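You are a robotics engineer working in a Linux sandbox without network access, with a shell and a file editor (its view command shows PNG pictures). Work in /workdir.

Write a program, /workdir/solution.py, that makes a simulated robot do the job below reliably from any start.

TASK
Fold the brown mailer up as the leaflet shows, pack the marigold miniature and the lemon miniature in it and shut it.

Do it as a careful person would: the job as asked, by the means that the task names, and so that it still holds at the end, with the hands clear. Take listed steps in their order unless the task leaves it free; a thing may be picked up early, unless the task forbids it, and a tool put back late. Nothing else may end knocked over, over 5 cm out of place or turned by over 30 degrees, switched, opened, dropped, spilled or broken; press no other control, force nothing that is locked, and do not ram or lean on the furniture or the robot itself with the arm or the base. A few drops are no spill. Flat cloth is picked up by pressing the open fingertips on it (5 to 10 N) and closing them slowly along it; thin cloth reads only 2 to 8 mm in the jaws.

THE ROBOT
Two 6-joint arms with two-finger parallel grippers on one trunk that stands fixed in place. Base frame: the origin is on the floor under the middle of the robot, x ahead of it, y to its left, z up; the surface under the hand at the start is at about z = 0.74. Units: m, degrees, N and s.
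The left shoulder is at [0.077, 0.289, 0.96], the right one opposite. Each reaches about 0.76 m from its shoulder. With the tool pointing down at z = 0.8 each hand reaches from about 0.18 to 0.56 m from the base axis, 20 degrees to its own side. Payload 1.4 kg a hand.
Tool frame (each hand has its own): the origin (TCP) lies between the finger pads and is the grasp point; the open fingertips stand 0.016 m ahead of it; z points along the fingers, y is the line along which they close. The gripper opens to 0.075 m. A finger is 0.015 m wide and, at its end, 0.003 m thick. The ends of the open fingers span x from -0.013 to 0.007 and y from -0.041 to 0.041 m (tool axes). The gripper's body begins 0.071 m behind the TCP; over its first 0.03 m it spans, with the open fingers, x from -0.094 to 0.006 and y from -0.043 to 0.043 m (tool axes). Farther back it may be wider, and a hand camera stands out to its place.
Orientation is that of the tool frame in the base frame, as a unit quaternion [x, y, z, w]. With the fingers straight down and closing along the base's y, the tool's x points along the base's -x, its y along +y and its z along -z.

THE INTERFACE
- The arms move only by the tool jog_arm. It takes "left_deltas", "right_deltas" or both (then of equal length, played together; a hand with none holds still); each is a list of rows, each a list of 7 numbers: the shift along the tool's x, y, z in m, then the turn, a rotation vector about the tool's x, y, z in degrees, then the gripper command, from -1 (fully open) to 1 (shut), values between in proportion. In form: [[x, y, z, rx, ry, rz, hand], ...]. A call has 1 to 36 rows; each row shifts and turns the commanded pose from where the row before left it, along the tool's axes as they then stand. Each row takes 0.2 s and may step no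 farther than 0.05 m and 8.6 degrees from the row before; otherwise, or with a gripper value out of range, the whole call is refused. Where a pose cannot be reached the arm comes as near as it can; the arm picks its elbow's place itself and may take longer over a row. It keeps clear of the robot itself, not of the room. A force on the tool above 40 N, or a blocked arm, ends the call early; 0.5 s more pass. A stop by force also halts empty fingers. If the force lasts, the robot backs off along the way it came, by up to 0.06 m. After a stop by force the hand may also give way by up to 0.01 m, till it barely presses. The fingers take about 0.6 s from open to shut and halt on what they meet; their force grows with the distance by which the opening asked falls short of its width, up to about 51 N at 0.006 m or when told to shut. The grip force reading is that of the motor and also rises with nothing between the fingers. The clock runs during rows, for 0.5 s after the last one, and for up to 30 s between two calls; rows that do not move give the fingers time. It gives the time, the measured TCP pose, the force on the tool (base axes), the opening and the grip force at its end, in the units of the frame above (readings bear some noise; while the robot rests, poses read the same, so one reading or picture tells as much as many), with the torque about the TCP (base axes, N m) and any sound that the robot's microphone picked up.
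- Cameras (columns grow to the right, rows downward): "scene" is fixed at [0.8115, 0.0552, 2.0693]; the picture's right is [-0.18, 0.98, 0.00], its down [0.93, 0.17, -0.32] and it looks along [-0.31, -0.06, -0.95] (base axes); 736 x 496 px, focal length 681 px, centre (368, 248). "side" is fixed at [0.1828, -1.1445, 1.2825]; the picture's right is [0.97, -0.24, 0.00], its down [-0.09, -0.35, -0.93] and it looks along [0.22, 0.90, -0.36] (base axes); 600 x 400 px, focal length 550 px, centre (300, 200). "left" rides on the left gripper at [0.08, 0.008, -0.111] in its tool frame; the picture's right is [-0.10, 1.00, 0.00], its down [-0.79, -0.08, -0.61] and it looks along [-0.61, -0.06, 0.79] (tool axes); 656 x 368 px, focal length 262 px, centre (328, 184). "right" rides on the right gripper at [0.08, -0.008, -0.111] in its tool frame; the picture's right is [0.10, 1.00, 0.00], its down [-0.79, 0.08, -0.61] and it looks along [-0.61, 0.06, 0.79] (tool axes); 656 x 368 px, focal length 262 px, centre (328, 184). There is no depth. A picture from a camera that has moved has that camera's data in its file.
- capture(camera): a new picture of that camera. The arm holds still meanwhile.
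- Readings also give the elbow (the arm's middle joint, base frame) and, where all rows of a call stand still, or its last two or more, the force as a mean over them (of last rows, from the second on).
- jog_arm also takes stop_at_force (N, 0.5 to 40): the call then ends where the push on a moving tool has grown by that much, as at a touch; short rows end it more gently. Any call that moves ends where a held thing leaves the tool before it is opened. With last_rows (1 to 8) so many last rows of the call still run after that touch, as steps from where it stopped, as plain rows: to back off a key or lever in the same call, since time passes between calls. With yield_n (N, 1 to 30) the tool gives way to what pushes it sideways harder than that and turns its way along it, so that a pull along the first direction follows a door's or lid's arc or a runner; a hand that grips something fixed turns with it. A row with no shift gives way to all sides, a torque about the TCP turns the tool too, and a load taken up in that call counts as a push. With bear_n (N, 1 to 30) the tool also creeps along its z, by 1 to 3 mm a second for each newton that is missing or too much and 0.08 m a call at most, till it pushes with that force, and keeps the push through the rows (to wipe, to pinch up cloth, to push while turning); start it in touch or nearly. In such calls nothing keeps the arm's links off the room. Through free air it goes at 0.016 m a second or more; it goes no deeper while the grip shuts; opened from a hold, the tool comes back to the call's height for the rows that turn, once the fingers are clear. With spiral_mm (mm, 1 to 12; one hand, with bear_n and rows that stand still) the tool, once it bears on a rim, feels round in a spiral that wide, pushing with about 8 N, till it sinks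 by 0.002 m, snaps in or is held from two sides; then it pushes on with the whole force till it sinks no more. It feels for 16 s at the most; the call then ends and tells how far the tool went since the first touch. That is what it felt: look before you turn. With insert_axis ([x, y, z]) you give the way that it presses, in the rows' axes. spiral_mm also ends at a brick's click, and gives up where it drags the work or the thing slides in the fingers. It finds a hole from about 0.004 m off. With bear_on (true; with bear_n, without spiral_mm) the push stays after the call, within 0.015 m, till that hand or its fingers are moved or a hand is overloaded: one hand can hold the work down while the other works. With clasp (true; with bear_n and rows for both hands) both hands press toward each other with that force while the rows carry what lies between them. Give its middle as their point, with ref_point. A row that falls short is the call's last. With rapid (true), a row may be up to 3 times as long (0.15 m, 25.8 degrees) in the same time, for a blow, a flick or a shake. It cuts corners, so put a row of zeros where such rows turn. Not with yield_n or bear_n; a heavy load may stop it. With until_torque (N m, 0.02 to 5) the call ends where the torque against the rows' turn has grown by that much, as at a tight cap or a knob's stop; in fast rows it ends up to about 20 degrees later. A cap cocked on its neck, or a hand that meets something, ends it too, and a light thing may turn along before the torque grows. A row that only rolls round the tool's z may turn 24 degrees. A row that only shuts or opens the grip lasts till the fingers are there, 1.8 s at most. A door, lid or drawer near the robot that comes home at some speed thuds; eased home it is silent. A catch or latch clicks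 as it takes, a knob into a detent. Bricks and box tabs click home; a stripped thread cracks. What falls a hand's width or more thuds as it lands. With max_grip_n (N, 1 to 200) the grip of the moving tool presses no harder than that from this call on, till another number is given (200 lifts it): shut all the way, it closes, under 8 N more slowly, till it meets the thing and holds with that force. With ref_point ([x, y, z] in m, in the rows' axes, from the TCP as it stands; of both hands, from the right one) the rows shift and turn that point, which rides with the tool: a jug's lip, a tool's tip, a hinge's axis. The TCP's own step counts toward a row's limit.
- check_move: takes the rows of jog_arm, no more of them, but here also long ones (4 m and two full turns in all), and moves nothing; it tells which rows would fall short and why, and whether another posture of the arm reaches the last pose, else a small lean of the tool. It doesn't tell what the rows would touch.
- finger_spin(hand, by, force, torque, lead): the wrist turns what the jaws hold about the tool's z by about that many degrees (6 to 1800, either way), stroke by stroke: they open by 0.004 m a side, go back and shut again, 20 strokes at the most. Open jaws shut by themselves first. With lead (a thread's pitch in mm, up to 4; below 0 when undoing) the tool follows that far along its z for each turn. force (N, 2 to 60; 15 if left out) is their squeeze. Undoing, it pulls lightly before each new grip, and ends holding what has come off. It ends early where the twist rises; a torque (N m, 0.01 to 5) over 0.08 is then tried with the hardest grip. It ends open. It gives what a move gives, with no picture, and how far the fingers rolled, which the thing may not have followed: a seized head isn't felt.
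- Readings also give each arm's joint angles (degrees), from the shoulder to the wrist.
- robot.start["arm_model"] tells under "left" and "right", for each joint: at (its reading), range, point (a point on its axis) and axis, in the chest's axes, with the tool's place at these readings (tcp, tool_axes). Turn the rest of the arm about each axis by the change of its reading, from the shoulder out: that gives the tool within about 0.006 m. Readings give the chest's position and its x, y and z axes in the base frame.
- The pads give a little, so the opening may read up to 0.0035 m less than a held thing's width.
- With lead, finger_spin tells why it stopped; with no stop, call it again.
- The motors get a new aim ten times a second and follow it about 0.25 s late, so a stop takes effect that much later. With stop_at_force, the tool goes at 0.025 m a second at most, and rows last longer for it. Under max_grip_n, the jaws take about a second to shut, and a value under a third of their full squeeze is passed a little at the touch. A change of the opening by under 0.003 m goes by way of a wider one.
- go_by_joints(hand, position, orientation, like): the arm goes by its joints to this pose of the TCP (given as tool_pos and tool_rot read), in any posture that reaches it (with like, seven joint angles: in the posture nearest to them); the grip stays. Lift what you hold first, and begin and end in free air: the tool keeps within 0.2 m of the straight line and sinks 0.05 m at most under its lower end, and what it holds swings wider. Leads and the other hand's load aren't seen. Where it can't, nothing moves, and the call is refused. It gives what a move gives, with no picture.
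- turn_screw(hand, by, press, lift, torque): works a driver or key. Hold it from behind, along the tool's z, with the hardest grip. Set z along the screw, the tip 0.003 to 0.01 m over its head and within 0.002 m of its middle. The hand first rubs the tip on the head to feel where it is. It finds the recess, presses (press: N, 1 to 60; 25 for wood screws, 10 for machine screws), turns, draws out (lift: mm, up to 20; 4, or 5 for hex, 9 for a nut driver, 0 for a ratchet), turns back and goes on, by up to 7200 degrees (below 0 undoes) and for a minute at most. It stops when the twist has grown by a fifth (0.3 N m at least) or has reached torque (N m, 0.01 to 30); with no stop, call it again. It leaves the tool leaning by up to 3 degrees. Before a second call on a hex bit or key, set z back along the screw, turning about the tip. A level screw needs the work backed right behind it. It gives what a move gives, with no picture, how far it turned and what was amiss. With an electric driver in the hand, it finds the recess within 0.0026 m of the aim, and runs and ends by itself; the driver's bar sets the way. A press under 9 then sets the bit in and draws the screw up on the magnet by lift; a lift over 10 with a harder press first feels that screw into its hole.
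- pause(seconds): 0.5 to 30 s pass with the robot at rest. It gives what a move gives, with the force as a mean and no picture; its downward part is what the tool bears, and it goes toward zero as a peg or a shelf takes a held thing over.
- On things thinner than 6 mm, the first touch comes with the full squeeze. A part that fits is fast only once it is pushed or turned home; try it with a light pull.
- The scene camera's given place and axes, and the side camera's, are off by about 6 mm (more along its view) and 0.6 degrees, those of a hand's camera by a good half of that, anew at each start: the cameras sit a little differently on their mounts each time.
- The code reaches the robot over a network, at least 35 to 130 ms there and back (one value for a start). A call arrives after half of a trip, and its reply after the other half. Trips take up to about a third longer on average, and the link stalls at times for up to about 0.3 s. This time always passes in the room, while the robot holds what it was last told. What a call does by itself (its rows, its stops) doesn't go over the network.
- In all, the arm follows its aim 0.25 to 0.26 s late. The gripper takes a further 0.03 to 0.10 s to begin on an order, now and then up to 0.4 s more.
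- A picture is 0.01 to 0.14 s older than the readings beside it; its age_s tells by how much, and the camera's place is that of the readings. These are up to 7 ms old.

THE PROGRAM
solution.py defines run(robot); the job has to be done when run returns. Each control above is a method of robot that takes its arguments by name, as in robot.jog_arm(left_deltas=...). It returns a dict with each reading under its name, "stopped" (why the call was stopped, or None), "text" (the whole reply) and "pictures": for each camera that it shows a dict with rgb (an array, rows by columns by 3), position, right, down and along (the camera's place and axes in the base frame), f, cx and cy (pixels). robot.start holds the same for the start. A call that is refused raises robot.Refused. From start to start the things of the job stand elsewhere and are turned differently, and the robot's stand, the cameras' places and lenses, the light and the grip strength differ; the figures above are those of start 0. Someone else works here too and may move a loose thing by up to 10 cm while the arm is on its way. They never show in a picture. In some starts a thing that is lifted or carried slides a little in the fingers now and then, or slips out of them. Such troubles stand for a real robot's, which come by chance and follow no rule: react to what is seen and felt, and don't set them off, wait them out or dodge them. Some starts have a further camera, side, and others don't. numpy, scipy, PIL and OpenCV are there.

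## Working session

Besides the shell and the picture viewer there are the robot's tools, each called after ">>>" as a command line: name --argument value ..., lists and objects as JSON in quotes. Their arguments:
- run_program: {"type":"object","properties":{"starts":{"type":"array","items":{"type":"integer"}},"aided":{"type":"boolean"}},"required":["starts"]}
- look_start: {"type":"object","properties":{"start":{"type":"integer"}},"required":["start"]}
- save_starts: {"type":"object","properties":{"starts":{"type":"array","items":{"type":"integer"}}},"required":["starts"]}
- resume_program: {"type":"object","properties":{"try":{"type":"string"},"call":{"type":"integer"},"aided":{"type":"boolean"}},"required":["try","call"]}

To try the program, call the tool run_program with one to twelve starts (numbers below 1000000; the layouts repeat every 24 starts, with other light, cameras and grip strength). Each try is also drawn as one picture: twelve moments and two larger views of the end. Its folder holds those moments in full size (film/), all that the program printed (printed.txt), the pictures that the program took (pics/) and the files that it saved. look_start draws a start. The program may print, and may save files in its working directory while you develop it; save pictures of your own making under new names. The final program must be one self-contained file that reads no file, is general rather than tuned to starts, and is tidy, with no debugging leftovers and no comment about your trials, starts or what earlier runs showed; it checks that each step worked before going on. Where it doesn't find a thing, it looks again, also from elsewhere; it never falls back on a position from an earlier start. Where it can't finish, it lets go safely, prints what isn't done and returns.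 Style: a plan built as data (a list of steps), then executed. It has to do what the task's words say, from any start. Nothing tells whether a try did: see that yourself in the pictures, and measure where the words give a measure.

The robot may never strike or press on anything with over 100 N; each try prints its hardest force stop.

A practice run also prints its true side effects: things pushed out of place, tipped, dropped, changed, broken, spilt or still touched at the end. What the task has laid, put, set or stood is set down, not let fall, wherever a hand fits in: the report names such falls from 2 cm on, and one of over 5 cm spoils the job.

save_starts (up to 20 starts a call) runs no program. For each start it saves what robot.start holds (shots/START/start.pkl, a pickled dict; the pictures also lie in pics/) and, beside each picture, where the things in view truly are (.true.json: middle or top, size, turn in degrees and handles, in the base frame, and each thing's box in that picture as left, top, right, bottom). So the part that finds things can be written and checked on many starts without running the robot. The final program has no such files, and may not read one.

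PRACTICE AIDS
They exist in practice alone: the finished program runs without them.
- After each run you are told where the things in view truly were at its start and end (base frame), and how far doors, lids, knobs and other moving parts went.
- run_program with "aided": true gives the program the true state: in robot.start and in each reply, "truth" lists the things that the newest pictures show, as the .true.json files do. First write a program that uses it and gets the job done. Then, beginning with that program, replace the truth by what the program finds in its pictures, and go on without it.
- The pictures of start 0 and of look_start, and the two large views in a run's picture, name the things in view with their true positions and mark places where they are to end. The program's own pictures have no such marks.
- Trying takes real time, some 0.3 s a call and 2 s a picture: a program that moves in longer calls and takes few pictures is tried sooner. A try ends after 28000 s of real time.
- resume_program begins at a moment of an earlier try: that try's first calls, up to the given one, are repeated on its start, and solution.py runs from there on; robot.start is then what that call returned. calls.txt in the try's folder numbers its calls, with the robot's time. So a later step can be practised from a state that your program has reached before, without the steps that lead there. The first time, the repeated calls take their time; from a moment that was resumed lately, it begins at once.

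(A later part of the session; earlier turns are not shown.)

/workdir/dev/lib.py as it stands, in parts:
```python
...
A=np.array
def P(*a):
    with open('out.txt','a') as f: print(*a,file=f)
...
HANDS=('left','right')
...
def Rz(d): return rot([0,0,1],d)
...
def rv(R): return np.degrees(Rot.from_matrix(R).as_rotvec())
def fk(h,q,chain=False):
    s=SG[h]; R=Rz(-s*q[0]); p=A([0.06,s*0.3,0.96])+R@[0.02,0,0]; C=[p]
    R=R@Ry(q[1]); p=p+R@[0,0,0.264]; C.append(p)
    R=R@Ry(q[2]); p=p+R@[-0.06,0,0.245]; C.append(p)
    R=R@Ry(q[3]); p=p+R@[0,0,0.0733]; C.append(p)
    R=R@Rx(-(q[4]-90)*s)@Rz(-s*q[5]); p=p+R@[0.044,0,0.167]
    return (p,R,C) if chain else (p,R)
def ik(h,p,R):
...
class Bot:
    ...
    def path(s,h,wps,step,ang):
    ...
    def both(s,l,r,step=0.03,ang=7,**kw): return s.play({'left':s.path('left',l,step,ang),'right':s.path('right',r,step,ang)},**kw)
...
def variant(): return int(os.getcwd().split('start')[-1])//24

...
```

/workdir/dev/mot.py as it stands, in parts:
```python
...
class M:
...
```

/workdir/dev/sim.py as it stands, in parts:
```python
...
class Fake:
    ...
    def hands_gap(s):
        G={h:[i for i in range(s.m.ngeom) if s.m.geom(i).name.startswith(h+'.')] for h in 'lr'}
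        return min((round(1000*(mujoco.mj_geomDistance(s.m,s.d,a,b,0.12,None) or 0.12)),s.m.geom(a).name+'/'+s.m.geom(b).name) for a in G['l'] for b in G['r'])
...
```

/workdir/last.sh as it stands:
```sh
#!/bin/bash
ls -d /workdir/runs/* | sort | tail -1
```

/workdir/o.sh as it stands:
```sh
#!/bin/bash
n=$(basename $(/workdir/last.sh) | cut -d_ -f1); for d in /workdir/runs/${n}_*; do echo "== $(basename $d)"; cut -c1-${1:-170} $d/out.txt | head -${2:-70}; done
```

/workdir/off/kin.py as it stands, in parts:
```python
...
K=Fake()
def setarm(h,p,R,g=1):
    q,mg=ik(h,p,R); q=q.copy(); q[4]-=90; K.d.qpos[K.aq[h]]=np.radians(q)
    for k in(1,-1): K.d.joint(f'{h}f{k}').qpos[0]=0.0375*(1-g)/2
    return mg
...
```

```bash
cd /workdir; cat dev/mot.py; cat solution.py; cat off/kin.py; cat off/t.py
```

```text
from lib import *
import lib
cs=lambda d:(np.cos(np.radians(d)),np.sin(np.radians(d)))
def att(lu,lv,head):
    t=np.hypot(lu,lv); R=frame([0,0,-1],[*cs(head),0])
    return rot([-lv,lu,0],t)@R if t else R
OTHER={'left':'right','right':'left'}
class M:
    "motions in the box frame; u and lean are given for the right hand and mirrored for the left"
    def __init__(s,b,fake=None): s.b=b; s.fake=fake; s.cam=None; s.look()
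    def look(s): s.c,s.B=s.b.box(); s.c[2]=0.74
    def W(s,h,u,v,z,lu=0,lv=0,head=-90,op=0,y=0):
        k=-SG[h]; R=s.B@att(k*lu,lv,head if k>0 else 180-head)
        return s.c+s.B@A([k*u,v,z])/1000-R@A([0,k*y,16])/1000,R,1-2*op/75
    def mv(s,h,*w,step=0.02,ang=7,**kw): return s.b.move(h,*[s.W(h,*x) for x in w],step=step,ang=ang,**kw)
    def mv2(s,l,r,step=0.02,**kw): return s.b.both([s.W('left',*x) for x in l],[s.W('right',*x) for x in r],step=step,**kw)
    def press(s,h,w,force,z0=0):
        b=s.b; u,v=w[:2]; z=z0+3; s.mv(h,(u,v,z0+25,*w[2:]),(u,v,z0+8,*w[2:]))
        for i in range(8):
            s.mv(h,(u,v,z,*w[2:])); f=b.F(h)[2]
            if f>force: break
            z-=2 if f<4 and force<6 else max(1,min(8,(force+1-max(f,3))/1.8))
        return z
    def log(s,tag,*hs):
        b=s.b; a=b.ang(); c,B=b.box(); d=1000*s.B.T@(c-s.c)
        o=f"[{b.n} {b.r['time']:.0f}s] {tag}: "+' '.join(f'{k}={v:.0f}' for k,v in sorted(a.items()) if abs(v)>1.5)+' | box %.0f %.0f %.0f t%.0f'%(d[0],d[1],rv(s.B.T@B)[2],b.thing('brown mailer')['tilt'])
        for h in hs: o+=' e%s F%s'%((1000*s.B.T@(b.pose(h)[0]-b.cmd[h][0])).round().astype(int),(s.B.T@b.F(h)).round().astype(int))
        if not s.fake and s.cam: b.snap(s.cam); o+=' #'
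        if s.fake: o+='  '+s.fake.report(); s.fake.shot(tag)
        lib.P(o)
def arc(v0,r,th,sg=-1): return v0+sg*r*cs(th)[0],r*cs(th)[1]
def A1(m):
    HB=(20,88,44,0,30); u=40
    m.mv2([(*HB[:2],90,*HB[2:]),(*HB[:2],30,*HB[2:])],[(u,-121,70,0,10,0),(u,-121,30,0,10,0)],step=0.04); m.b.rebase(*HANDS)
    m.press('left',HB,22,1.5); m.log('hold back','left'); m.look()
    z0=m.press('right',(u,-121,0,10,0),4.5); P('z0',z0)
    m.mv('right',(u,-89,z0,0,10,0),step=0.005); m.log('edge','right')
    m.mv('right',(u,-89,z0+12,0,10,0),step=0.003); m.log('lift','right')
    def pt(t,r,l,k): v,z=arc(53.5,r,t); return (u,v,z+z0,k,l,0)
    m.mv('right',pt(10,142,10,0),pt(20,141,10,3),step=0.005); m.log('20','right')
    m.mv('right',pt(30,140,10,6),pt(40,140,7,10),step=0.008); m.log('40','right')
    m.mv('right',pt(50,140,2,13),pt(60,140,-4,15),pt(70,141,-8,15),step=0.012); m.log('70','right')
    m.mv('right',(u,25,134,15,-14,0),(u,42,122,15,-20,0),step=0.012); m.log('F60','right')
    m.mv('right',(u,52,113,15,-22,0),step=0.012); m.log('F80','right')
    m.mv('right',(u,10,125,15,-12,0),(u,-45,125,10,-5,0),(50,-110,130,0,-5,0)); m.log('let go')
    m.mv('left',(*HB[:2],15,*HB[2:]),step=0.004); m.mv('left',(HB[0]+30,HB[1],150,*HB[2:])); m.log('free'); m.look()
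HS=(172,5,38,0,-45)
def A3(m,U=70,lu=56,lv=-8,hd=-95,v0=160):
    far=np.clip((m.c[0]-0.41)/0.08,0,1); lv-=14*far
    H=(55,-15,42,-10,10); O=(lu,lv,hd)
    m.mv2([(55,0,150,*H[2:]),(*H[:2],70,*H[2:])],[(150,-60,150,20,0,-45),(185,120,100,*O),(165,v0,30,*O)],step=0.04); m.b.rebase(*HANDS)
    m.press('left',H,18,1.5); m.log('hold base','left'); m.look()
    def pt(t,r,u,*o): return (u,*arc(53.5,r,t,1),*o)
    r=v0-53.5
    m.mv('right',(150,v0,12,*O),(U+15,v0,12,*O)); m.log('under','right')
    m.mv('right',pt(15,r,U,*O),pt(30,r,U-5,*O)); m.log('30','right')
    m.mv('right',pt(45,r,U-10,lu,lv+4,hd),pt(65,r,U-15,lu-2,lv+10,hd),pt(90,100,55,50,lv+16,-90)); m.log('90','right')
    m.mv('right',pt(65,r,55,lu-2,lv+10,hd),pt(35,r,50,lu,lv+4,hd)); m.log('wait','right')
    m.mv('left',(*H[:2],12,*H[2:]),step=0.005); m.mv('left',(100,-10,40,*H[2:]),(*HS[:2],30,*HS[2:])); m.b.rebase('left')
    m.press('left',HS,20,1.5); m.log('hold flap','left'); m.look()
    m.mv('right',pt(60,r,45,lu-2,lv+10,hd),pt(85,100,40,50,lv+16,-90),pt(105,95,35,42,8,-88)); m.log('105','right')
    m.mv('right',pt(122,88,30,32,8,-85),pt(140,82,30,24,8,-85)); m.log('140','right')
    m.mv('right',pt(150,78,30,18,5,-85),pt(165,76,30,15,0,-85),step=0.01); m.log('165','right')
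    m.mv('right',pt(145,80,40,25,8,-85),pt(120,90,50,35,5,-85),pt(95,100,70,42,0,-85),pt(68,105,100,45,-5,-85),pt(68,105,190,45,-5,-85)); m.log('up'); m.look()
def A4(m,deep=9):
    u=15; O=(5,-10,0)
    m.mv('right',(190,0,120,30,0,-45),(120,-110,90,10,-5,-10),(u,-115,60,*O),(u,-115,25,*O),step=0.04); m.b.rebase('right')
    m.mv('right',(u,-105,15,*O),(u,-74,24,*O),(u,-46,34,*O),step=0.012); m.log('F90','right')
    m.mv('right',(u,-28,33,*O),(u,-17,23,*O),step=0.01); m.log('F145','right')
    m.mv('right',(u,-13,deep,*O),step=0.005); m.log('F168','right')
    m.mv('right',(u,-20,28,*O),(u,-45,42,*O),(u,-80,45,*O),(u,-85,80,*O)); m.log('up')

def upright(h,p,head=-90,want=8):
    "least-leaning attitude that reaches p"
    for lean in range(0,50,4):
        d=unit([0.06-p[0],SG[h]*0.3-p[1]]); R=rot([-d[1],d[0],0],lean)@frame([0,0,-1],[-1,0,0])
        if ik(h,p-R@[0,0,0.016],R)[1]>=want: return R
    return R
def tipw(h,p,R=None,g=1):
    p=A(p,float); R=upright(h,p) if R is None else R
    return p-R@[0,0,0.016],R,g
def S0(m,x0=0.41,y0=0.0,yaw0=-90,bear=5,its=5):
    b=m.b
    for it in range(its):
        m.look(); yaw=np.degrees(np.arctan2(m.B[1,0],m.B[0,0])); dy=(yaw0-yaw+180)%360-180; dc=A([x0,y0,0.74])-m.c
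        P('S0',it,dc.round(4),round(dy,1))
        if np.linalg.norm(dc)<0.008 and abs(dy)<2.5: break
        turn=np.clip(dy,-60,60); a0=-turn/2
        def pts(t,z): return {h:m.c+dc*t+Rz(a0+turn*t)@[0,SG[h]*0.085,0]+[0,0,z] for h in HANDS}
        Rs={h:[upright(h,pts(t,0)[h]) for t in(0,1)] for h in HANDS}
        def way(t,z,off={'left':0,'right':0}): return {h:tipw(h,pts(t,z)[h]+off[h],interp(m.c,Rs[h][0],m.c,Rs[h][1],t)[1]) for h in HANDS}
        def go(*ws,**kw): b.both([w['left'] for w in ws],[w['right'] for w in ws],**kw)
        go(way(0,0.06),way(0,0.015),step=0.04); z=0.002
        go(way(0,z)); go(*[way(0,z)]*6,bear_n=bear)
        p0={h:b.pose(h)[0]-b.cmd[h][0] for h in HANDS}
        n=int(max(np.linalg.norm(pts(1,0)[h]-pts(0,0)[h]) for h in HANDS)/0.003)+1
        go(*[way(t,z) for t in np.arange(1,n+1)/n],bear_n=bear); m.log('dragged',*HANDS)
        off={h:np.zeros(3) for h in HANDS}; d={h:unit(pts(1,0)[h]-pts(0.95,0)[h]) for h in HANDS}
        for k in range(3):
            miss={h:(way(1,z)[h][0]+p0[h]+0.008*d[h]-b.pose(h)[0])*[1,1,0] for h in HANDS}
            if max(np.linalg.norm(x) for x in miss.values())<0.004: break
            o2={h:off[h]+miss[h] for h in HANDS}
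            go(*[way(1,z,{h:off[h]+miss[h]*t for h in HANDS}) for t in np.arange(1,9)/8],bear_n=bear); off=o2; m.log('caught up',*HANDS)
        go(way(1,z,{h:(b.pose(h)[0]-way(1,z)[h][0]-0.008*d[h])*[1,1,0] for h in HANDS}),step=0.01); m.log('relaxed',*HANDS)
        b.both(*[[(b.cmd[h][0]+[0,0,0.05],)] for h in HANDS],step=0.01); m.log('up',*HANDS)
        for h in HANDS: resync(b,h,*way(1,0.06)[h][:2])
def park(m):
    m.b.both([([0.3,0.4,0.95],D,1)],[([0.3,-0.4,0.95],D,1)],step=0.045,ang=8)
import sys; sys.path.insert(0,'/workdir/dev')
from mot import *
@guard
def run(robot):
    b=Bot(robot,('020_start3',51)); b.snap('scene'); m=M(b); b.say('start')
    A1(m); m.cam='side'; A3(m); A4(m)
import sys; sys.path.insert(0,'/workdir/dev'); sys.path.insert(0,'/workdir/off')
from sim import *
from mot import *
import itertools
from blk import Q,pts
K=Fake()
def setarm(h,p,R,g=1):
    q,mg=ik(h,p,R); q=q.copy(); q[4]-=90; K.d.qpos[K.aq[h]]=np.radians(q)
    for k in(1,-1): K.d.joint(f'{h}f{k}').qpos[0]=0.0375*(1-g)/2
    return mg
def gap(m,wl,wr):
    a=setarm('left',*m.W('left',*wl)); b=setarm('right',*m.W('right',*wr)); mujoco.mj_kinematics(K.m,K.d); return (*K.hands_gap(),round(a),round(b))
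def block(m,w):
    p,R,g=m.W('left',*w); best=(999,''); low=999
    for k,V in pts().items():
        W=((p+V@R.T/1000-m.c)@m.B)*1000; dv=53.5-W[:,1]; r=np.hypot(dv,W[:,2]); a=np.degrees(np.arctan2(W[:,2],dv)); ok=(r<107)&(abs(W[:,0])<202)|(r<160)&(abs(W[:,0])<138)
        if k!='fing': low=min(low,W[:,2].min())
        if ok.any(): i=np.argmin(np.where(ok,a,999)); best=min(best,(round(a[i]),k,round(r[i]),round(W[i,0])))
    return best,round(low)
import sys,os; sys.path.insert(0,'/workdir/dev'); os.chdir('/workdir/off')
from sim import *
import lib,mot; lib.P=mot.P=print
a=dict(x=0.41,y=0,seed=None,ang=None,only=None,views=((-25,35),),cols=4,size=330,span=0.46,err=1,minis=())
for s in sys.argv[2:]: k,v=s.split('=',1); a[k]=eval(v)
if os.path.exists('log.pkl'): os.remove('log.pkl')
r=Fake(c=(a['x'],a['y']),seed=a['seed'],ang=a['ang'],err=a['err'],minis=a['minis']); m=mot.M(Bot(r),r)
for st in sys.argv[1].split(','):
    n,*arg=st.split(':'); getattr(mot,n)(m,*[eval(x) if x[-1].isdigit() else x for x in arg])
if a['only']!=0: r.sheet(views=a['views'],only=a['only'],cols=a['cols'],size=a['size'],span=a['span'])
```

```bash
cd /workdir; cat dev/sim.py; ls; ls runs | tail -30; ls start0 start0/pics
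```

```text
"offline stand-in for the robot: own arm + box model, for designing motions"
import numpy as np, mujoco, cv2, copy
from lib import *
def mir(P): return [(-u,v) for u,v in P]
def flip(P): return [(u,-v) for u,v in P]
def rect(u,v0,v1): return [(-u,v0),(u,v0),(u,v1),(-u,v1)]
EAR=[(88.3,55.5),(135,55.5),(138,59),(138,89.5),(112,104.5),(88.3,106.3)]
WING=[(82.4,109.5),(95,113),(106,121),(116,133),(123,144),(129,156),(129,192),(82.4,208.5)]
TUCK=[(-78.5,212.1),(78.5,212.1),(78.5,242),(73,255),(60,261),(-60,261),(-73,255),(-78.5,242)]
PAN={'base':(None,None,None,[(-90,-53),(90,-53),(90,53),(-90,53)],0),
 'F':('base',(0,-53.5),(-1,0),rect(88.3,-106.7,-53.5),176),'B':('base',(0,53.5),(1,0),rect(88.3,53.5,107.6),176),
 'L':('B',(0,107.6),(1,0),rect(82.4,107.6,212.1),165),'T':('L',(0,212.1),(1,0),TUCK,157)}
for s,k in((1,'r'),(-1,'l')):
    m=(lambda P:P) if s>0 else mir
    PAN[k+'fe']=('F',(s*88.3,0),(0,-s),m(flip(EAR)),51); PAN[k+'be']=('B',(s*88.3,0),(0,-s),m(EAR),51); PAN[k+'w']=('L',(s*82.4,0),(0,-s),m(WING),100)
    PAN[k+'o']=('base',(s*90.8,0),(0,-s),m([(90.8,-54.3),(144.9,-54.3),(144.9,54.3),(90.8,54.3)]),107)
    PAN[k+'t']=(k+'o',(s*144.9,0),(0,-s),m([(144.9,-52),(149.5,-51.3),(149.5,51.3),(144.9,52)]),104)
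    PAN[k+'i']=(k+'t',(s*149.5,0),(0,-s),m([(149.5,-51),(202.3,-48.5),(202.3,48.5),(149.5,51)]),102)
TH=1.5
FING=[(x,y,z) for z,x0,t in((16,-7,3),(-10,-24,7),(-71,-90,20)) for x in(x0,6) for y in(0,t)]
f=lambda P:' '.join('%.5f'%(x/1000) for p in P for x in p)
def xml(c,yaw,mu,minis):
    assets=''
    def body(n):
        nonlocal assets
        par,pv,ax,poly,ln=PAN[n]; assets+=f'<mesh name="{n}" vertex="{f([(u,v,z) for u,v in poly for z in(-TH/2,TH/2)])}"/>'
        j='<freejoint/>' if par is None else f'<joint name="{n}" pos="{f([(*pv,0)])}" axis="{ax[0]} {ax[1]} 0" range="0 178" limited="true" armature="4e-6" damping="{ln*1.5e-5}" frictionloss="{ln*5e-5}"/>'
        at=f'pos="{c[0]} {c[1]} {0.74+TH/2000}" euler="0 0 {yaw}"' if par is None else ''
        return f'<body name="{n}" {at}>{j}<geom name="{n}" type="mesh" mesh="{n}" density="330" friction="{mu}"/>'+''.join(body(k) for k in PAN if PAN[k][0]==n)+'</body>'
    box=body('base'); arms=''; act=''
    for s in(1,-1): assets+=f'<mesh name="fing{s}" vertex="{f([(x,s*y,z) for x,y,z in FING])}"/>'
    for h in HANDS:
        s=SG[h]; ct='contype="2" conaffinity="1"'; G='gravcomp="1"'; I=lambda m:f'<inertial pos="0 0 0.05" mass="{m}" diaginertia="0.002 0.002 0.002"/>'
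        J=lambda i,ax,fr:f'<joint name="{h}{i}" axis="{ax}" frictionloss="{fr}" armature="0.03"/>'
        fing=''.join(f'<body {G}><joint name="{h}f{k}" type="slide" axis="0 {k} 0" armature="0.3" damping="30"/><geom name="{h[0]}.fing{k}" type="mesh" mesh="fing{k}" mass="0.03" friction="0.8" {ct}/></body>' for k in(1,-1))
        arms+=f'''<body pos="0.06 {s*0.3} 0.96" {G}>{J(0,f"0 0 {-s}",0.4)}{I(0.2)}<body pos="0.02 0 0" {G}>{J(1,"0 1 0",0.5)}{I(0.8)}<geom name="{h[0]}.upper" type="capsule" fromto="0 0 0 0 0 0.264" size="0.035" {ct}/>
<body pos="0 0 0.264" {G}>{J(2,"0 1 0",0.5)}{I(0.6)}<geom name="{h[0]}.fore" type="capsule" fromto="-0.06 0 0 -0.06 0 0.245" size="0.033" {ct}/>
<body pos="-0.06 0 0.245" {G}>{J(3,"0 1 0",0.2)}{I(0.3)}<geom name="{h[0]}.j4" type="capsule" fromto="0 0 0 0 0 0.07" size="0.033" {ct}/><geom name="{h[0]}.j5" type="capsule" fromto="0 0 0.0733 -0.055 0 0.0733" size="0.03" {ct}/>
<body pos="0 0 0.0733" {G}>{J(4,f"{-s} 0 0",0.08)}{I(0.2)}<body {G}>{J(5,f"0 0 {-s}",0.05)}{I(0.3)}<body name="{h}" pos="0.044 0 0.167" {G}><body name="{h}true" {G}>{I(0.01)}
<geom name="{h[0]}.slab" type="box" pos="-0.044 0 -0.086" size="0.05 0.043 0.015" {ct}/><geom name="{h[0]}.motor" type="cylinder" pos="-0.044 0 -0.14" size="0.032 0.04" {ct}/>
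<geom name="{h[0]}.cam" type="box" pos="0.086 {s*0.008} -0.119" size="0.012 0.012 0.012" {ct}/><geom name="{h[0]}.stalk" type="capsule" fromto="-0.02 0 -0.125 0.08 {s*0.008} -0.122" size="0.004" {ct}/>{fing}</body></body></body></body></body></body></body></body>'''
        act+=''.join(f'<position joint="{h}{i}" kp="{kp}" kv="{kv}"/>' for i,(kp,kv) in enumerate(((100,5),(300,12),(300,12),(35,2),(20,1),(12,1))))
        act+=''.join(f'<position name="{h}f{k}" joint="{h}f{k}" kp="17000" forcerange="-51 51"/>' for k in(1,-1))
    ms=''.join(f'<body name="m{i}" pos="{p[0]} {p[1]} 0.748" euler="0 0 {p[2]}"><freejoint/><geom name="m{i}" type="box" size="0.026 0.037 0.008" mass="0.03" friction="0.6"/></body>' for i,p in enumerate(minis))
    eq=''.join(f'<joint name="lock{k}" joint1="{k}" polycoef="1.5708 0 0 0 0" active="false"/>' for k in('ro','rt','ri','lo','lt','li'))
    return f'''<mujoco><option timestep="0.001" integrator="implicitfast" cone="elliptic" impratio="5"/><default><geom solref="0.003 1" solimp="0.97 0.995 0.0005"/></default><asset>{assets}</asset>
<worldbody><geom name="table" type="plane" size="2 2 1" pos="0 0 0.74" friction="0.7" conaffinity="3"/>{box}{ms}{arms}</worldbody><actuator>{act}</actuator><equality>{eq}</equality></mujoco>'''
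NAME={v:k for k,v in PARTS.items()}
class Fake:
    class Refused(Exception): pass
    def __init__(s,c=(0.41,0.0),yaw=-90,seed=None,ang=None,err=1.0,minis=()):
        rng=np.random.default_rng(seed); s.rng=rng; e=0 if seed is None else err
        s.m=m=mujoco.MjModel.from_xml_string(xml(c,yaw,0.5+e*rng.uniform(-.1,.15),minis)); s.d=d=mujoco.MjData(m)
        s.K=[k for k in PAN if k!='base']; s.qa=A([m.joint(k).qposadr[0] for k in s.K]); s.ji=A([m.joint(k).id for k in s.K]); s.ln=A([PAN[k][4] for k in s.K])/1000
        s.mx=np.zeros(len(s.K)); s.th0=np.zeros(len(s.K)); s.ratio=0.555*(1+e*rng.uniform(-.05,.05)); s.cmd={}; s.g={}; s.touch={}; s.gap=(9,''); s.snaps=[]; s.marg=(999,)
        for k,a in (ang or {}).items():
            i=s.K.index(k); s.mx[i]=a/s.ratio+7 if a>0 else 0; s.th0[i]=a; d.qpos[s.qa[i]]=np.radians(a)
        s.aq={h:A([m.joint(h+str(i)).qposadr[0] for i in range(6)]) for h in HANDS}; s.av={h:A([m.joint(h+str(i)).dofadr[0] for i in range(6)]) for h in HANDS}
        for n,h in enumerate(HANDS):
            s.cmd[h]=(A([0.3,SG[h]*0.35,0.97]),D); s.g[h]=1; q=s.q(h,*s.cmd[h]); d.qpos[s.aq[h]]=q; d.ctrl[8*n:8*n+6]=q
            m.body(h+'true').pos[:]=e*rng.normal(size=3)*[0.002,0.002,0.001]; m.body(h+'true').quat[:]=np.roll(Rot.from_rotvec(e*rng.normal(size=3)*0.04).as_quat(),1)
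        s.aim=d.ctrl.copy(); s.run(0.3); s.start=s.reply()
    def q(s,h,p,R):
        q,mg=ik(h,p,R); s.marg=min(s.marg,(round(float(mg)),h[0],*[int(x) for x in q])); q=np.clip(q,LIM[:,0],LIM[:,1]); q[4]-=90; return np.radians(q)
    def crease(s):
        a=np.degrees(s.d.qpos[s.qa]); s.mx=np.maximum(s.mx,a); mx=np.maximum(s.mx,10); top=np.maximum(0,s.ratio*(mx-7)*np.clip((mx-10)/5,0,1)); w=mx-top
        s.th0=np.clip(s.th0,a-w,a+w); s.th0=np.minimum(s.th0,top); s.m.jnt_stiffness[s.ji]=0.8*s.ln*(1+0.002*mx)/np.radians(w); s.m.qpos_spring[s.qa]=np.radians(s.th0)
        A_=dict(zip(s.K,a))
        for n,k in enumerate('rl'):
            if abs(A_[k+'o']-90)<7 and abs(A_[k+'o']+A_[k+'t']+A_[k+'i']-270)<4 and A_[k+'t']>55: s.d.eq_active[3*n:3*n+3]=1
    def run(s,T):
        m,d=s.m,s.d
        for i in range(int(round(T/0.005))):
            k=np.tile([0.035]*6+[0.03]*2,2); d.ctrl[:]+=(s.aim-d.ctrl)*k; s.crease(); mujoco.mj_step(m,d,5)
            if i%10==0:
                for j,c in enumerate(d.contact):
                    a,b=m.geom(c.geom1).name,m.geom(c.geom2).name
                    if '.' in a or '.' in b:
                        F=np.zeros(6); mujoco.mj_contactForce(m,d,j,F); key=':'.join(sorted((a,b),key=lambda x:'.' not in x)).replace('fing1','f').replace('fing-1','f'); s.touch[key]=max(s.touch.get(key,0),F[0])
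    def hands_gap(s):
        G={h:[i for i in range(s.m.ngeom) if s.m.geom(i).name.startswith(h+'.')] for h in 'lr'}
        return min((round(1000*(mujoco.mj_geomDistance(s.m,s.d,a,b,0.12,None) or 0.12)),s.m.geom(a).name+'/'+s.m.geom(b).name) for a in G['l'] for b in G['r'])
    def jog_arm(s,left_deltas=None,right_deltas=None,max_grip_n=None,**kw):
        rows={h:r for h,r in(('left',left_deltas),('right',right_deltas)) if r}
        for h in rows:
            if max_grip_n:
                for k in(1,-1): s.m.actuator(f'{h}f{k}').forcerange[0]=-min(51,max_grip_n)
        for i in range(len(next(iter(rows.values())))):
            for half in(0,1):
                for h,r in rows.items():
                    p,R=s.cmd[h]; x=A(r[i]); n=8*HANDS.index(h); t=0.5+half/2
                    c=(p+R@x[:3]*t,R@Rot.from_rotvec(np.radians(x[3:6])*t).as_matrix()); s.aim[n:n+6]=s.q(h,*c); s.aim[n+6:n+8]=0.0375*(1-x[6])/2-(0.003 if x[6]>=1 else 0)*(s.opening(h)>0.0005)
                    if half: s.cmd[h]=c
                s.run(0.1)
            g=s.hands_gap(); s.gap=min(s.gap,g) if s.gap[1] else g
        s.run(0.5); return s.reply()
    def opening(s,h): return float(sum(s.d.joint(f'{h}f{k}').qpos[0] for k in(1,-1)))
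    def pause(s,seconds): s.run(seconds); return s.reply()
    def capture(s,camera): r=s.reply(); r['pictures']={camera:None}; return r
    def reply(s):
        m,d=s.m,s.d; r={'time':d.time,'stopped':None,'text':'','pictures':{}}
        for n,h in enumerate(HANDS):
            b=d.body(h); r[h+'_tool_pos']=b.xpos.copy(); r[h+'_tool_rot']=np.roll(b.xquat,-1); r[h+'_opening']=max(0,s.opening(h)); r[h+'_grasp_force']=abs(d.actuator_force[8*n+6])
            Jp,Jr=np.zeros((3,m.nv)),np.zeros((3,m.nv)); mujoco.mj_jacBody(m,d,Jp,Jr,b.id); J=np.vstack([Jp,Jr])[:,s.av[h]]
            r[h+'_ft_force']=-np.linalg.lstsq(J.T,d.actuator_force[8*n:8*n+6],rcond=1e-3)[0][:3].round(1)
        b=d.body('base'); R=b.xmat.reshape(3,3)
        r['truth']=[{'name':'brown mailer','centre':[round(float(x),4) for x in b.xpos],'yaw':round(float(np.degrees(np.arctan2(R[1,0],R[0,0]))),1),'tilt':round(float(np.degrees(np.arccos(min(1,R[2,2])))))}]
        r['truth']+=[{'name':'brown mailer '+NAME[k],'now':round(float(np.degrees(d.qpos[q])),1)} for k,q in zip(s.K,s.qa)]
        return r
    def report(s):
        o=' '.join(f'{k}={v:.0f}' for k,v in s.touch.items())+f' | gap{s.gap[0]}{" "+s.gap[1] if s.gap[0]<25 else ""} lim{s.marg[:2] if s.marg[0]>15 else s.marg}'; s.touch={}; s.gap=(9,''); s.marg=(999,); return o
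    def shapes(s):
        from scipy.spatial import ConvexHull
        m,d=s.m,s.d; out=[]
        for i in range(m.ngeom):
            g=m.geom(i); t=g.type[0]; z=g.size
            if t==0 or g.name[2:] in('upper',): continue
            if t==7: k=g.dataid[0]; V=m.mesh_vert[m.mesh_vertadr[k]:m.mesh_vertadr[k]+m.mesh_vertnum[k]]
            elif t==6: V=A([[a,b,c] for a in(-1,1) for b in(-1,1) for c in(-1,1)])*z
            else: V=A([[z[0]*np.cos(a),z[0]*np.sin(a),c*z[1]] for a in np.arange(10)*0.628 for c in(-1,1)])
            V=V@d.geom_xmat[i].reshape(3,3).T+d.geom_xpos[i]; H=ConvexHull(V)
            out.append((V,H.simplices,H.equations[:,:3],(150,90,80) if g.name[:2]=='l.' else (80,130,80) if g.name[:2]=='r.' else (200,200,255) if g.name[0]=='m' else (110,170,220)))
        return out
    def shot(s,tag=''): s.snaps.append((tag,s.shapes(),s.d.body('base').xpos.copy()))
    def sheet(s,path='/workdir/v/a.jpg',views=((-25,35),),cols=4,size=360,span=0.46,only=None):
        T=[]
        for tag,sh,c in (s.snaps if only is None else [s.snaps[i] for i in only]):
            for az,el in views:
                a,e=np.radians([az,el]); al=A([np.cos(a)*np.cos(e),-np.sin(a)*np.cos(e),-np.sin(e)]); rt=unit(np.cross(al,[0,0,1])); dn=np.cross(al,rt)
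                im=np.full((size,size,3),235,'u1'); Z=np.full((size,size),9.0)
                for V,S,N,col in sh:
                    Q=(V-c-[0.02,0,0.06])@np.c_[rt,dn,al]; px=Q[:,:2]*size/span+size/2
                    for tri,n in zip(S,N):
                        if n@al>-1e-3: continue
                        x0,y0=np.clip(px[tri].min(0).astype(int),0,size); x1,y1=np.clip(px[tri].max(0).astype(int)+2,0,size)
                        if x1<=x0 or y1<=y0: continue
                        mk=np.zeros((y1-y0,x1-x0),'u1'); cv2.fillConvexPoly(mk,((px[tri]-[x0,y0])*16).astype('i4'),1,shift=4)
                        try: w=np.linalg.solve(np.c_[px[tri],np.ones(3)],Q[tri,2])
                        except Exception: continue
                        zz=np.clip(w[0]*np.arange(x0,x1)[None]+w[1]*np.arange(y0,y1)[:,None]+w[2],Q[tri,2].min(),Q[tri,2].max()); k=(mk>0)&(zz<Z[y0:y1,x0:x1])
                        Z[y0:y1,x0:x1][k]=zz[k]; im[y0:y1,x0:x1][k]=np.clip(A(col)*(0.75+0.35*(n@unit([-0.5,-0.3,0.8]))),0,255)
                im[np.abs(cv2.Laplacian(np.minimum(Z,1),cv2.CV_64F))>0.004]=40; cv2.putText(im,tag,(4,14),0,0.45,(0,0,200),1); T.append(im)
        T+=[T[0]*0]*(-len(T)%cols); cv2.imwrite(path,np.vstack([np.hstack(T[i:i+cols]) for i in range(0,len(T),cols)]))
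avg.py
dev
fitarm.py
fitkp.py
geo.py
last.sh
mont.py
o.sh
off
pics
runs
shots
solution.py
start0
survey.py
top.py
v
008_start0
009_start0
010_start0
011_start0
012_start0
013_start0
013_start24
014_start0
014_start24
014_start48
014_start72
015_start0
015_start24
015_start48
016_start0
016_start24
016_start48
017_start0
018_start0
018_start3
019_start0
019_start24
020_start3
021_start3
022_start0
022_start24
022_start48
023_start3
024_start3
025_start3
start0:
pics

start0/pics:
000_left.json
000_left.png
000_right.json
000_right.png
000_scene.json
000_scene.png
000_side.json
000_side.png
```

View /workdir/start0/pics/000_scene.png

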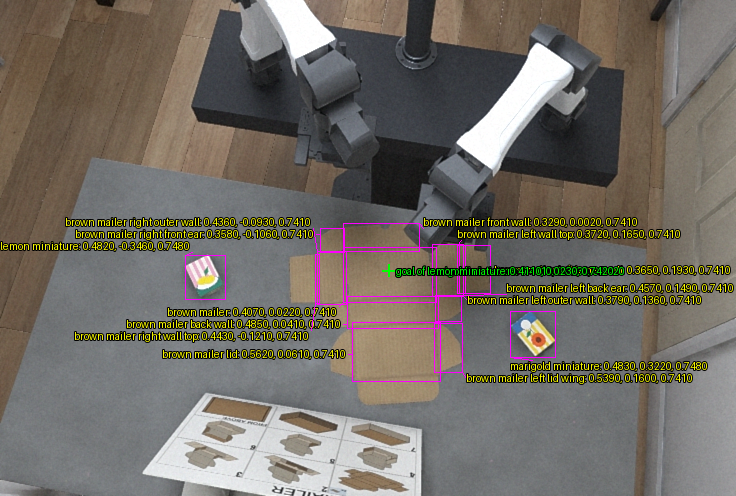

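View /workdir/start0/pics/000_side.png

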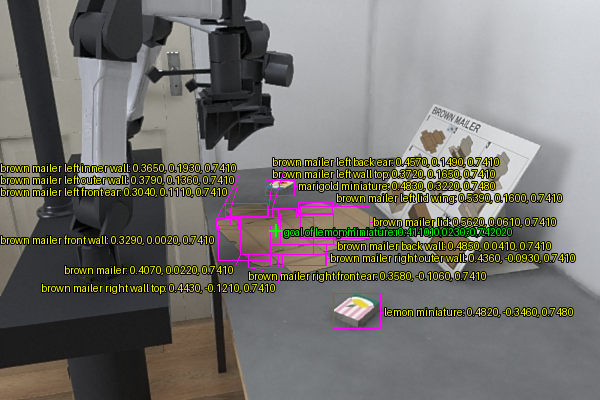

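```bash
cd /workdir; ls v; cat runs/024_start3/out.txt | cut -c1-250 | head -60; cat runs/025_start3/out.txt | cut -c1-400
```

```text
a.jpg
a.png
sc0.jpg
sc1.jpg
sc2.jpg
sc3.jpg
[52 94s] start box [0.41, -0.001, 0.741] -89.0 t0 
[61 105s] hold back:  | box 10 3 0 t0 e[ 9 -1 18] F[-9 -5 23] #
z0 3
[65 109s] edge:  | box 5 6 0 t0 e[  0 -14  -1] F[  6 -11   2] #
[67 110s] lift: B=2 | box 5 7 0 t2 e[  0 -13  -6] F[ 0 -3 -3] #
[69 113s] 20: B=14 F=6 | box 5 9 0 t14 e[  1 -16  -4] F[ 0 -5 -4] #
[71 115s] 40: B=30 F=8 | box 5 14 0 t30 e[  1 -23  -4] F[-1 -5 -1] #
[73 116s] 60: B=35 F=42 | box 5 16 0 t35 e[  2 -27  -5] F[-5  1  3] #
[75 118s] 76: B=41 F=83 lt=-4 | box 6 20 1 t41 e[ -1 -15 -12] F[-6  4 -1] #
[77 120s] let go: B=10 F=39 | box 6 8 1 t10 #
[80 124s] free: B=10 F=39 | box 6 8 1 t10 #
[89 134s] hold base: B=10 F=39 | box -0 -1 0 t0 e[ 7 -3 12] F[-4 -2 15] #
[91 135s] under: B=9 F=38 | box -4 9 6 t0 e[-8  1 -8] F[ 0 11 -4] #
[93 138s] 65: B=10 F=38 | box -4 9 6 t0 e[-5  7 -4] F[  1 -10   1] #
[95 139s] 105: B=10 F=38 | box -4 9 6 t0 e[-6  4 -6] F[-1  7 -3] #
[97 141s] 138: B=10 F=38 | box -4 9 6 t0 e[-6  0 -5] F[-1 10 -2] #
[99 143s] holder out: B=10 F=38 | box -4 10 6 t9 #
[101 144s] 162: B=10 F=38 | box -4 9 6 t8 e[-6 -2 -5] F[-2  7 -3] #
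[103 148s] up: F=38 | box -4 10 6 t9 #
[52 94s] start box [0.41, -0.001, 0.741] -89.0 t0 
   >> ['right hand out of reach, approached as far as the arm can: row 8 (row 8: the arm would meet the other arm; short by 0.007 m and 5.0 degrees)']
   >> ['left hand out of reach, approached as far as the arm can: row 1 (row 1: the arm would meet the other arm; short by 0.004 m and 4.0 degrees)']
   >> ['left hand out of reach, approached as far as the arm can: row 1 (row 1: the arm would meet the other arm; short by 0.009 m and 7.0 degrees)']
   >> ['left hand out of reach, approached as far as the arm can: row 1 (row 1: the arm would meet the other arm; short by 0.01 m and 7.0 degrees)']
   >> ['left hand out of reach, approached as far as the arm can: row 1 (row 1: the arm would meet the other arm; short by 0.01 m and 7.0 degrees)']
   >> ['left hand out of reach, approached as far as the arm can: row 1 (row 1: the arm would meet the other arm; short by 0.011 m and 7.0 degrees)']
   >> ['left hand out of reach, approached as far as the arm can: row 1 (row 1: the arm would meet the other arm; short by 0.011 m and 7.0 degrees)']
   >> ['left hand out of reach, approached as far as the arm can: row 1 (row 1: the arm would meet the other arm; short by 0.012 m and 7.0 degrees)']
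   >> ['left hand out of reach, approached as far as the arm can: row 1 (row 1: the arm would meet the other arm; short by 0.013 m and 7.0 degrees)']
   >> ['left hand out of reach, approached as far as the arm can: row 1 (row 1: the arm would meet the other arm; short by 0.014 m and 7.0 degrees)']
[62 104s] hold back:  | box 0 0 0 t0 e[0 0 0] F[ 3  5 -2]
   >> ['right hand out of reach, approached as far as the arm can: row 1 (row 1: the arm would meet the other arm; short by 0.01 m and 6.0 degrees)']
   >> ['right hand out of reach, approached as far as the arm can: row 1 (row 1: the arm would meet the other arm; short by 0.012 m and 6.0 degrees)']
   >> ['right hand out of reach, approached as far as the arm can: row 1 (row 1: the arm would meet the other arm; short by 0.013 m and 6.0 degrees)']
   >> ['right hand out of reach, approached as far as the arm can: row 1 (row 1: the arm would meet the other arm; short by 0.013 m and 6.0 degrees)']
   >> ['right hand out of reach, approached as far as the arm can: row 1 (row 1: the arm would meet the other arm; short by 0.013 m and 6.0 degrees)']
   >> ['right hand out of reach, approached as far as the arm can: row 1 (row 1: the arm would meet the other arm; short by 0.013 m and 6.0 degrees)']
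   >> ['right hand out of reach, approached as far as the arm can: row 1 (row 1: the arm would meet the other arm; short by 0.013 m and 6.0 degrees)']
   >> ['right hand out of reach, approached as far as the arm can: row 1 (row 1: the arm would meet the other arm; short by 0.014 m and 6.0 degrees)']
   >> ['right hand out of reach, approached as far as the arm can: row 1 (row 1: the arm would meet the other arm; short by 0.014 m and 6.0 degrees)']
z0 -13
   >> ['right hand out of reach, approached as far as the arm can: row 1 (row 1: the arm would meet the other arm; short by 0.004 m and 2.0 degrees)']
[72 112s] edge:  | box 0 0 0 t0 e[0 0 0] F[-1  2 -2]
   >> ['right hand out of reach, approached as far as the arm can: row 1 (row 1: the arm would meet the other arm; short by 0.003 m and 2.0 degrees)']
[73 113s] lift:  | box 0 0 0 t0 e[0 0 0] F[-2  2 -1]
   >> ['right hand out of reach, approached as far as the arm can: row 1 (row 1: the arm would meet the other arm; short by 0.005 m and 3.0 degrees)']
[74 114s] 20:  | box 0 0 0 t0 e[0 0 0] F[-1  3 -2]
   >> ['right hand out of reach, approached as far as the arm can: row 1 (row 1: the arm would meet the other arm; short by 0.003 m and 6.0 degrees)']
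[75 115s] 40:  | box 0 0 0 t0 e[0 0 0] F[-2  2 -2]
[76 117s] 70:  | box 0 0 0 t0 e[-1 -4 -1] F[ 1 -1 -2]
[77 119s] F60:  | box 0 0 0 t0 e[-1 -6 -1] F[-5  4  0]
[78 120s] F80:  | box 0 0 0 t0 e[-2 -4  3] F[ 0 -1  4]
   >> ['right hand out of reach, approached as far as the arm can: row 6 (row 6: the arm would meet the other arm; short by 0.014 m and 2.0 degrees)']
[79 122s] let go:  | box 0 0 0 t0
[81 128s] free:  | box 0 0 0 t0
[87 137s] hold base:  | box 11 10 0 t0 e[ 8  6 10] F[-7 -7 18] #
   UNREACHABLE right (np.float64(-1.7174676312147197), 1) [ 0.5809 -0.1724  0.7608] [-2. 94. 14. 64. 34.  7.]
HALT
```

```bash
cd /workdir; cat > solution.py <<'E'
import sys; sys.path.insert(0,'/workdir/dev')
from mot import *
import re
class FB:
    def box(s): return A([0.41,0,0.74+0.10]),Rz(-90)
@guard
def run(robot):
    b=Bot(robot); b.both([([0.33,0.3,0.97],D,1)],[([0.33,-0.3,0.97],D,1)])
    m=M(FB()); m.c[2]=0.76; rng=np.random.default_rng(variant()); out=[]
    def rows(h,ps):
        p,R=b.cmd[h]; o=[]
        for p1,R1 in ps: o.append([float(x) for x in (*R.T@(p1-p),*rv(R.T@R1),1)]); p,R=p1,R1
        return o
    t0=time.time()
    while len(out)<350 and time.time()-t0<500:
        W={}
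        for h in HANDS:
            while True:
                w=(0,rng.uniform(-120,120),rng.uniform(0,120)*(rng.random()<0.5),rng.uniform(-10,50),rng.uniform(-25,10),rng.uniform(-130,40))
                ps=[m.W(h,u,*w[1:])[:2] for u in np.linspace(160,-60,34)]
                if min(ik(h,*p)[1] for p in ps[::4]+ps[-1:])>4: break
            W[h]=ps
        try: r=robot.check_move(left_deltas=rows('left',W['left']),right_deltas=rows('right',W['right']))
        except robot.Refused as e: P('ref',str(e)[:200]); continue
        if len(out)<4: P(r['text'][:700])
        out.append((W,r['text']))
    pickle.dump(out,open('cm.pkl','wb')); P(len(out),time.time()-t0)
E
```

```text
(no output)
```

>>> run_program --starts '[0]' --aided true

```text
start 0: the program ran to its end; ended at 52 s after 351 calls; force stops 0; side effects: none; picture: runs/026_start0/film.png
truly, at the start (base frame, m): brown mailer middle [0.407, 0.022, 0.741], turned -76.0 degrees; marigold miniature middle [0.483, 0.322, 0.748], turned -43.0 degrees; brown mailer inside top [0.411, 0.023, 0.742], turned -76.0 degrees; lemon miniature middle [0.482, -0.346, 0.748], turned 129.0 degrees; brown mailer left front ear middle [0.304, 0.111, 0.741], turned to -0.0 degrees (shut 90.0, open 0.0); brown mailer left outer wall middle [0.379, 0.136, 0.741], turned to -0.0 degrees (shut 90.0, open 0.0); brown mailer left wall top middle [0.372, 0.165, 0.741], turned to 0.0 degrees (shut 90.0, open 0.0); brown mailer left inner wall middle [0.365, 0.193, 0.741], turned to 0.0 degrees (shut 90.0, open 0.0); brown mailer front wall middle [0.329, 0.002, 0.741], turned to 0.0 degrees (shut 90.0, open 0.0); brown mailer left back ear middle [0.457, 0.149, 0.741], turned to 0.0 degrees (shut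 90.0, open 0.0); brown mailer back wall middle [0.485, 0.041, 0.741], turned to -0.0 degrees (shut 90.0, open 0.0); brown mailer right front ear middle [0.358, -0.106, 0.741], turned to -0.0 degrees (shut 90.0, open 0.0); brown mailer left lid wing middle [0.539, 0.16, 0.741], turned to 0.0 degrees (shut 90.0, open 0.0); brown mailer right outer wall middle [0.436, -0.093, 0.741], turned to -0.0 degrees (shut 90.0, open 0.0); brown mailer lid middle [0.562, 0.061, 0.741], turned to -0.0 degrees (shut 90.0, open 0.0); brown mailer right wall top middle [0.443, -0.121, 0.741], turned to 0.0 degrees (shut 90.0, open 0.0)
truly, at the end (base frame, m): brown mailer middle [0.407, 0.022, 0.741], turned -76.0 degrees; marigold miniature middle [0.483, 0.322, 0.748], turned -43.0 degrees; brown mailer inside top [0.411, 0.023, 0.742], turned -76.0 degrees; lemon miniature middle [0.482, -0.346, 0.748], turned 129.0 degrees; brown mailer left inner wall middle [0.365, 0.193, 0.741], turned to 0.0 degrees (shut 90.0, open 0.0); brown mailer left wall top middle [0.372, 0.165, 0.741], turned to 0.0 degrees (shut 90.0, open 0.0); brown mailer left outer wall middle [0.379, 0.136, 0.741], turned to -0.0 degrees (shut 90.0, open 0.0); brown mailer left front ear middle [0.304, 0.111, 0.741], turned to -0.0 degrees (shut 90.0, open 0.0); brown mailer right inner wall middle [0.45, -0.149, 0.741], turned to 0.0 degrees (shut 90.0, open 0.0); brown mailer right front ear middle [0.358, -0.106, 0.741], turned to -0.0 degrees (shut 90.0, open 0.0); brown mailer left back ear middle [0.457, 0.149, 0.741], turned to 0.0 degrees (shut 90.0, open 0.0); brown mailer right wall top middle [0.443, -0.121, 0.741], turned to 0.0 degrees (shut 90.0, open 0.0); brown mailer right outer wall middle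 [0.436, -0.093, 0.741], turned to -0.0 degrees (shut 90.0, open 0.0); brown mailer left lid wing middle [0.539, 0.16, 0.741], turned to 0.0 degrees (shut 90.0, open 0.0); brown mailer right back ear middle [0.511, -0.067, 0.741], turned to 0.0 degrees (shut 90.0, open 0.0); brown mailer front wall middle [0.329, 0.002, 0.741], turned to 0.0 degrees (shut 90.0, open 0.0)
truly, parts that move: brown mailer left front ear turns from 90 (shut) to 0 (open) degrees: -0 at the start, -0 to -0 on the way, -0 at the end; brown mailer left outer wall turns from 90 (shut) to 0 (open) degrees: -0 at the start, -0 to -0 on the way, -0 at the end; brown mailer left wall top turns from 90 (shut) to 0 (open) degrees: 0 at the start, 0 to 0 on the way, 0 at the end; brown mailer left inner wall turns from 90 (shut) to 0 (open) degrees: 0 at the start, 0 to 0 on the way, 0 at the end; brown mailer front wall turns from 90 (shut) to 0 (open) degrees: 0 at the start, 0 to 0 on the way, 0 at the end; brown mailer left back ear turns from 90 (shut) to 0 (open) degrees: 0 at the start, 0 to 0 on the way, 0 at the end; brown mailer back wall turns from 90 (shut) to 0 (open) degrees: -0 at the start, -0 to -0 on the way, -0 at the end; brown mailer right front ear turns from 90 (shut) to 0 (open) degrees: -0 at the start, -0 to -0 on the way, -0 at the end
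```

```bash
cd /workdir; ./o.sh 700 30
```

```text
== 026_start0
left hand would fall short: row 25 (row 25: the arm would meet the other arm; short by 0.003 m and 0.0 degrees; another posture of the arm reaches the last pose)
left hand would fall short: row 31, 32 (row 31: the arm would meet the other arm; short by 0.008 m and 0.0 degrees; another posture of the arm reaches the last pose)
right hand would fall short: row 30, 31 (row 30: the arm would meet the other arm; short by 0.007 m and 0.0 degrees; another posture of the arm reaches the last pose)
left hand would fall short: row 24 (row 24: the arm would meet the other arm; short by 0.006 m and 0.0 degrees; another posture of the arm reaches the last pose)
left hand would fall short: row 27, 28, 29 (row 27: the arm would meet the other arm; short by 0.007 m and 0.0 degrees; another posture of the arm reaches the last pose)
right hand would fall short: row 28, 29 (row 28: the arm would meet the other arm; short by 0.007 m and 0.0 degrees; another posture of the arm reaches the last pose)
350 174.57476019859314
```

```bash
cd /workdir; cat > off/fitgap.py <<'E'
import sys; sys.path.insert(0,'/workdir/dev'); sys.path.insert(0,'/workdir/off')
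from lib import *
import re
out=pickle.load(open('/workdir/runs/026_start0/cm.pkl','rb'))
D_=[]
for W,t in out:
    rs=[int(x) for x in re.findall(r'\(row (\d+): the arm would meet the other arm',t)]
    if not rs:
        D_.append((W,None)); 
        if 'short' in t: print(t[:200])
        continue
    D_.append((W,min(rs)-1))
print(len(D_),sum(d[1] is None for d in D_))
pickle.dump(D_,open('/workdir/off/gapdata.pkl','wb'))
from kin import K,setarm,mujoco
res=[]
for W,i in D_:
    if i is None or i==0: continue
    i=i-1
    setarm('left',*W['left'][i]); setarm('right',*W['right'][i]); mujoco.mj_kinematics(K.m,K.d); res.append(K.hands_gap())
import collections
G=collections.defaultdict(list)
for g,n in res: G[tuple(sorted(x[2:6] for x in n.split('/')))].append(g)
for k,v in sorted(G.items()): print(k,len(v),sorted(v)[::max(1,len(v)//12)],max(v))
E
python off/fitgap.py
```

```text
right hand would fall short: row 2, 3, 4, 5, 6, 7, 8, 9, 10, 11, 12, 13, 14, 15, 16, 17, 18, 19, 20, 21, 22, 23, 24, 25, 26, 27, 28, 29, 30, 31, 32, 33, 34 (row 2: the arm would meet the robot's body;
left hand would fall short: row 1, 2, 3, 4, 5, 6, 7, 8, 9, 10, 11, 12, 13, 14, 15, 16, 17, 18, 19, 20, 21, 22, 23, 24, 25, 26, 27, 28, 29, 30, 31, 32, 33, 34 (row 1: the arm would meet the robot's bod
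right hand would fall short: row 1, 2, 3, 4, 5, 6, 7, 8, 9, 10, 11, 12, 13, 14, 15, 16, 17, 18, 19, 20, 21, 22, 23, 24, 25, 26, 27, 28, 29, 30, 31, 32, 33, 34 (row 1: the arm would meet the robot's bo
350 240
('cam', 'fing') 1 [-22] -22
('cam', 'j5') 4 [9, 17, 22, 24] 24
('cam', 'moto') 5 [-14, -10, 4, 4, 14] 14
('cam', 'slab') 4 [-20, -15, -13, 5] 5
('fing', 'fing') 1 [-32] -32
('fing', 'j5') 2 [26, 26] 26
('fing', 'slab') 29 [-40, -32, -29, -26, -25, -21, -19, -17, -12, -11, -3, 0, 5, 11, 23] 23
('fing', 'stal') 1 [-12] -12
('fore', 'j5') 5 [22, 23, 31, 32, 41] 41
('fore', 'slab') 1 [18] 18
('j4', 'slab') 3 [14, 27, 32] 32
('j5', 'j5') 1 [27] 27
('j5', 'slab') 15 [-3, 3, 5, 7, 16, 19, 19, 20, 20, 20, 20, 20, 22, 26, 28] 28
('slab', 'slab') 38 [-61, -42, -37, -32, -17, -12, -9, -6, -2, 3, 8, 12, 25] 27
```

```bash
cd /workdir; cat > off/fitgap2.py <<'E'
import sys; sys.path.insert(0,'/workdir/dev')
from lib import *
from scipy.optimize import minimize
D_=pickle.load(open('/workdir/off/gapdata.pkl','rb'))
out=pickle.load(open('/workdir/runs/026_start0/cm.pkl','rb'))
def ch(h,p,R):
    q,_=ik(h,p,R); p,R,C=fk(h,q,True); return np.array([C[1],C[2],C[3],R[:,0],R[:,2]])
X=[];Y=[]
for (W,i),(_,t) in zip(D_,out):
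    if "robot's body" in t: continue
    idx=range(0,34,2) if i is None else [j for j in(i-6,i-3,i-1,i) if j>=0]
    for j in idx: X.append([ch(h,*W[h][j]) for h in HANDS]); Y.append(1 if j==i else -1)
X=A(X);Y=A(Y); print(X.shape,(Y>0).sum())
def sph(x,a):
    e,w,j,tx,tz=[x[:,k] for k in range(5)]
    return [(e+(w-e)*0.5,a[0]),(e+(w-e)*0.75,a[0]),(w,a[1]),(j,a[2]),(j+tz*a[3]+tx*a[4],a[5]),(j+tz*a[6]+tx*a[7],a[8])]
def gap(a): return np.min([np.linalg.norm(p-q,axis=1)-r-s for p,r in sph(X[:,0],a) for q,s in sph(X[:,1],a)],0)*1000
def loss(a): return np.sum(np.maximum(0,Y*gap(a)+0.5)*np.where(Y>0,2,1))
best=None;rng=np.random.default_rng(0)
for k in range(8):
    a0=A([.04,.045,.05,.04,0,.04,.08,0,.03])+rng.normal(size=9)*0.012
    r=minimize(loss,a0,method='Nelder-Mead',options=dict(maxfev=2500))
    g=gap(r.x); print(round(r.fun),r.x.round(3),((g>2)&(Y>0)).sum(),((g<-2)&(Y<0)).sum())
E
python off/fitgap2.py
```

```text
(4469, 2, 5, 3) 110
10476 [ 0.012 -0.003  0.017  0.008 -0.11   0.022  0.087 -0.106  0.002] 91 129
9220 [ 0.003  0.017 -0.698  0.123  0.02   0.018  0.079 -0.103  0.02 ] 96 165
12052 [ 0.012  0.003  0.013  0.099 -0.022  0.017  0.178  0.006  0.016] 96 160
12395 [ 0.006  0.014 -0.219  0.162 -0.009  0.02   0.078  0.002  0.016] 98 162
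9038 [-0.114  0.019 -0.494  0.059 -0.114  0.024  0.071  0.041  0.018] 92 154
11645 [ 0.007 -0.013 -0.334  0.157  0.084  0.014  0.13   0.     0.02 ] 89 156
9889 [ 0.015 -0.164 -0.115  0.112  0.017  0.02   0.064 -0.114  0.022] 97 163
12473 [ 0.003 -0.057  0.009  0.093  0.038  0.015  0.18   0.002  0.02 ] 104 166
```

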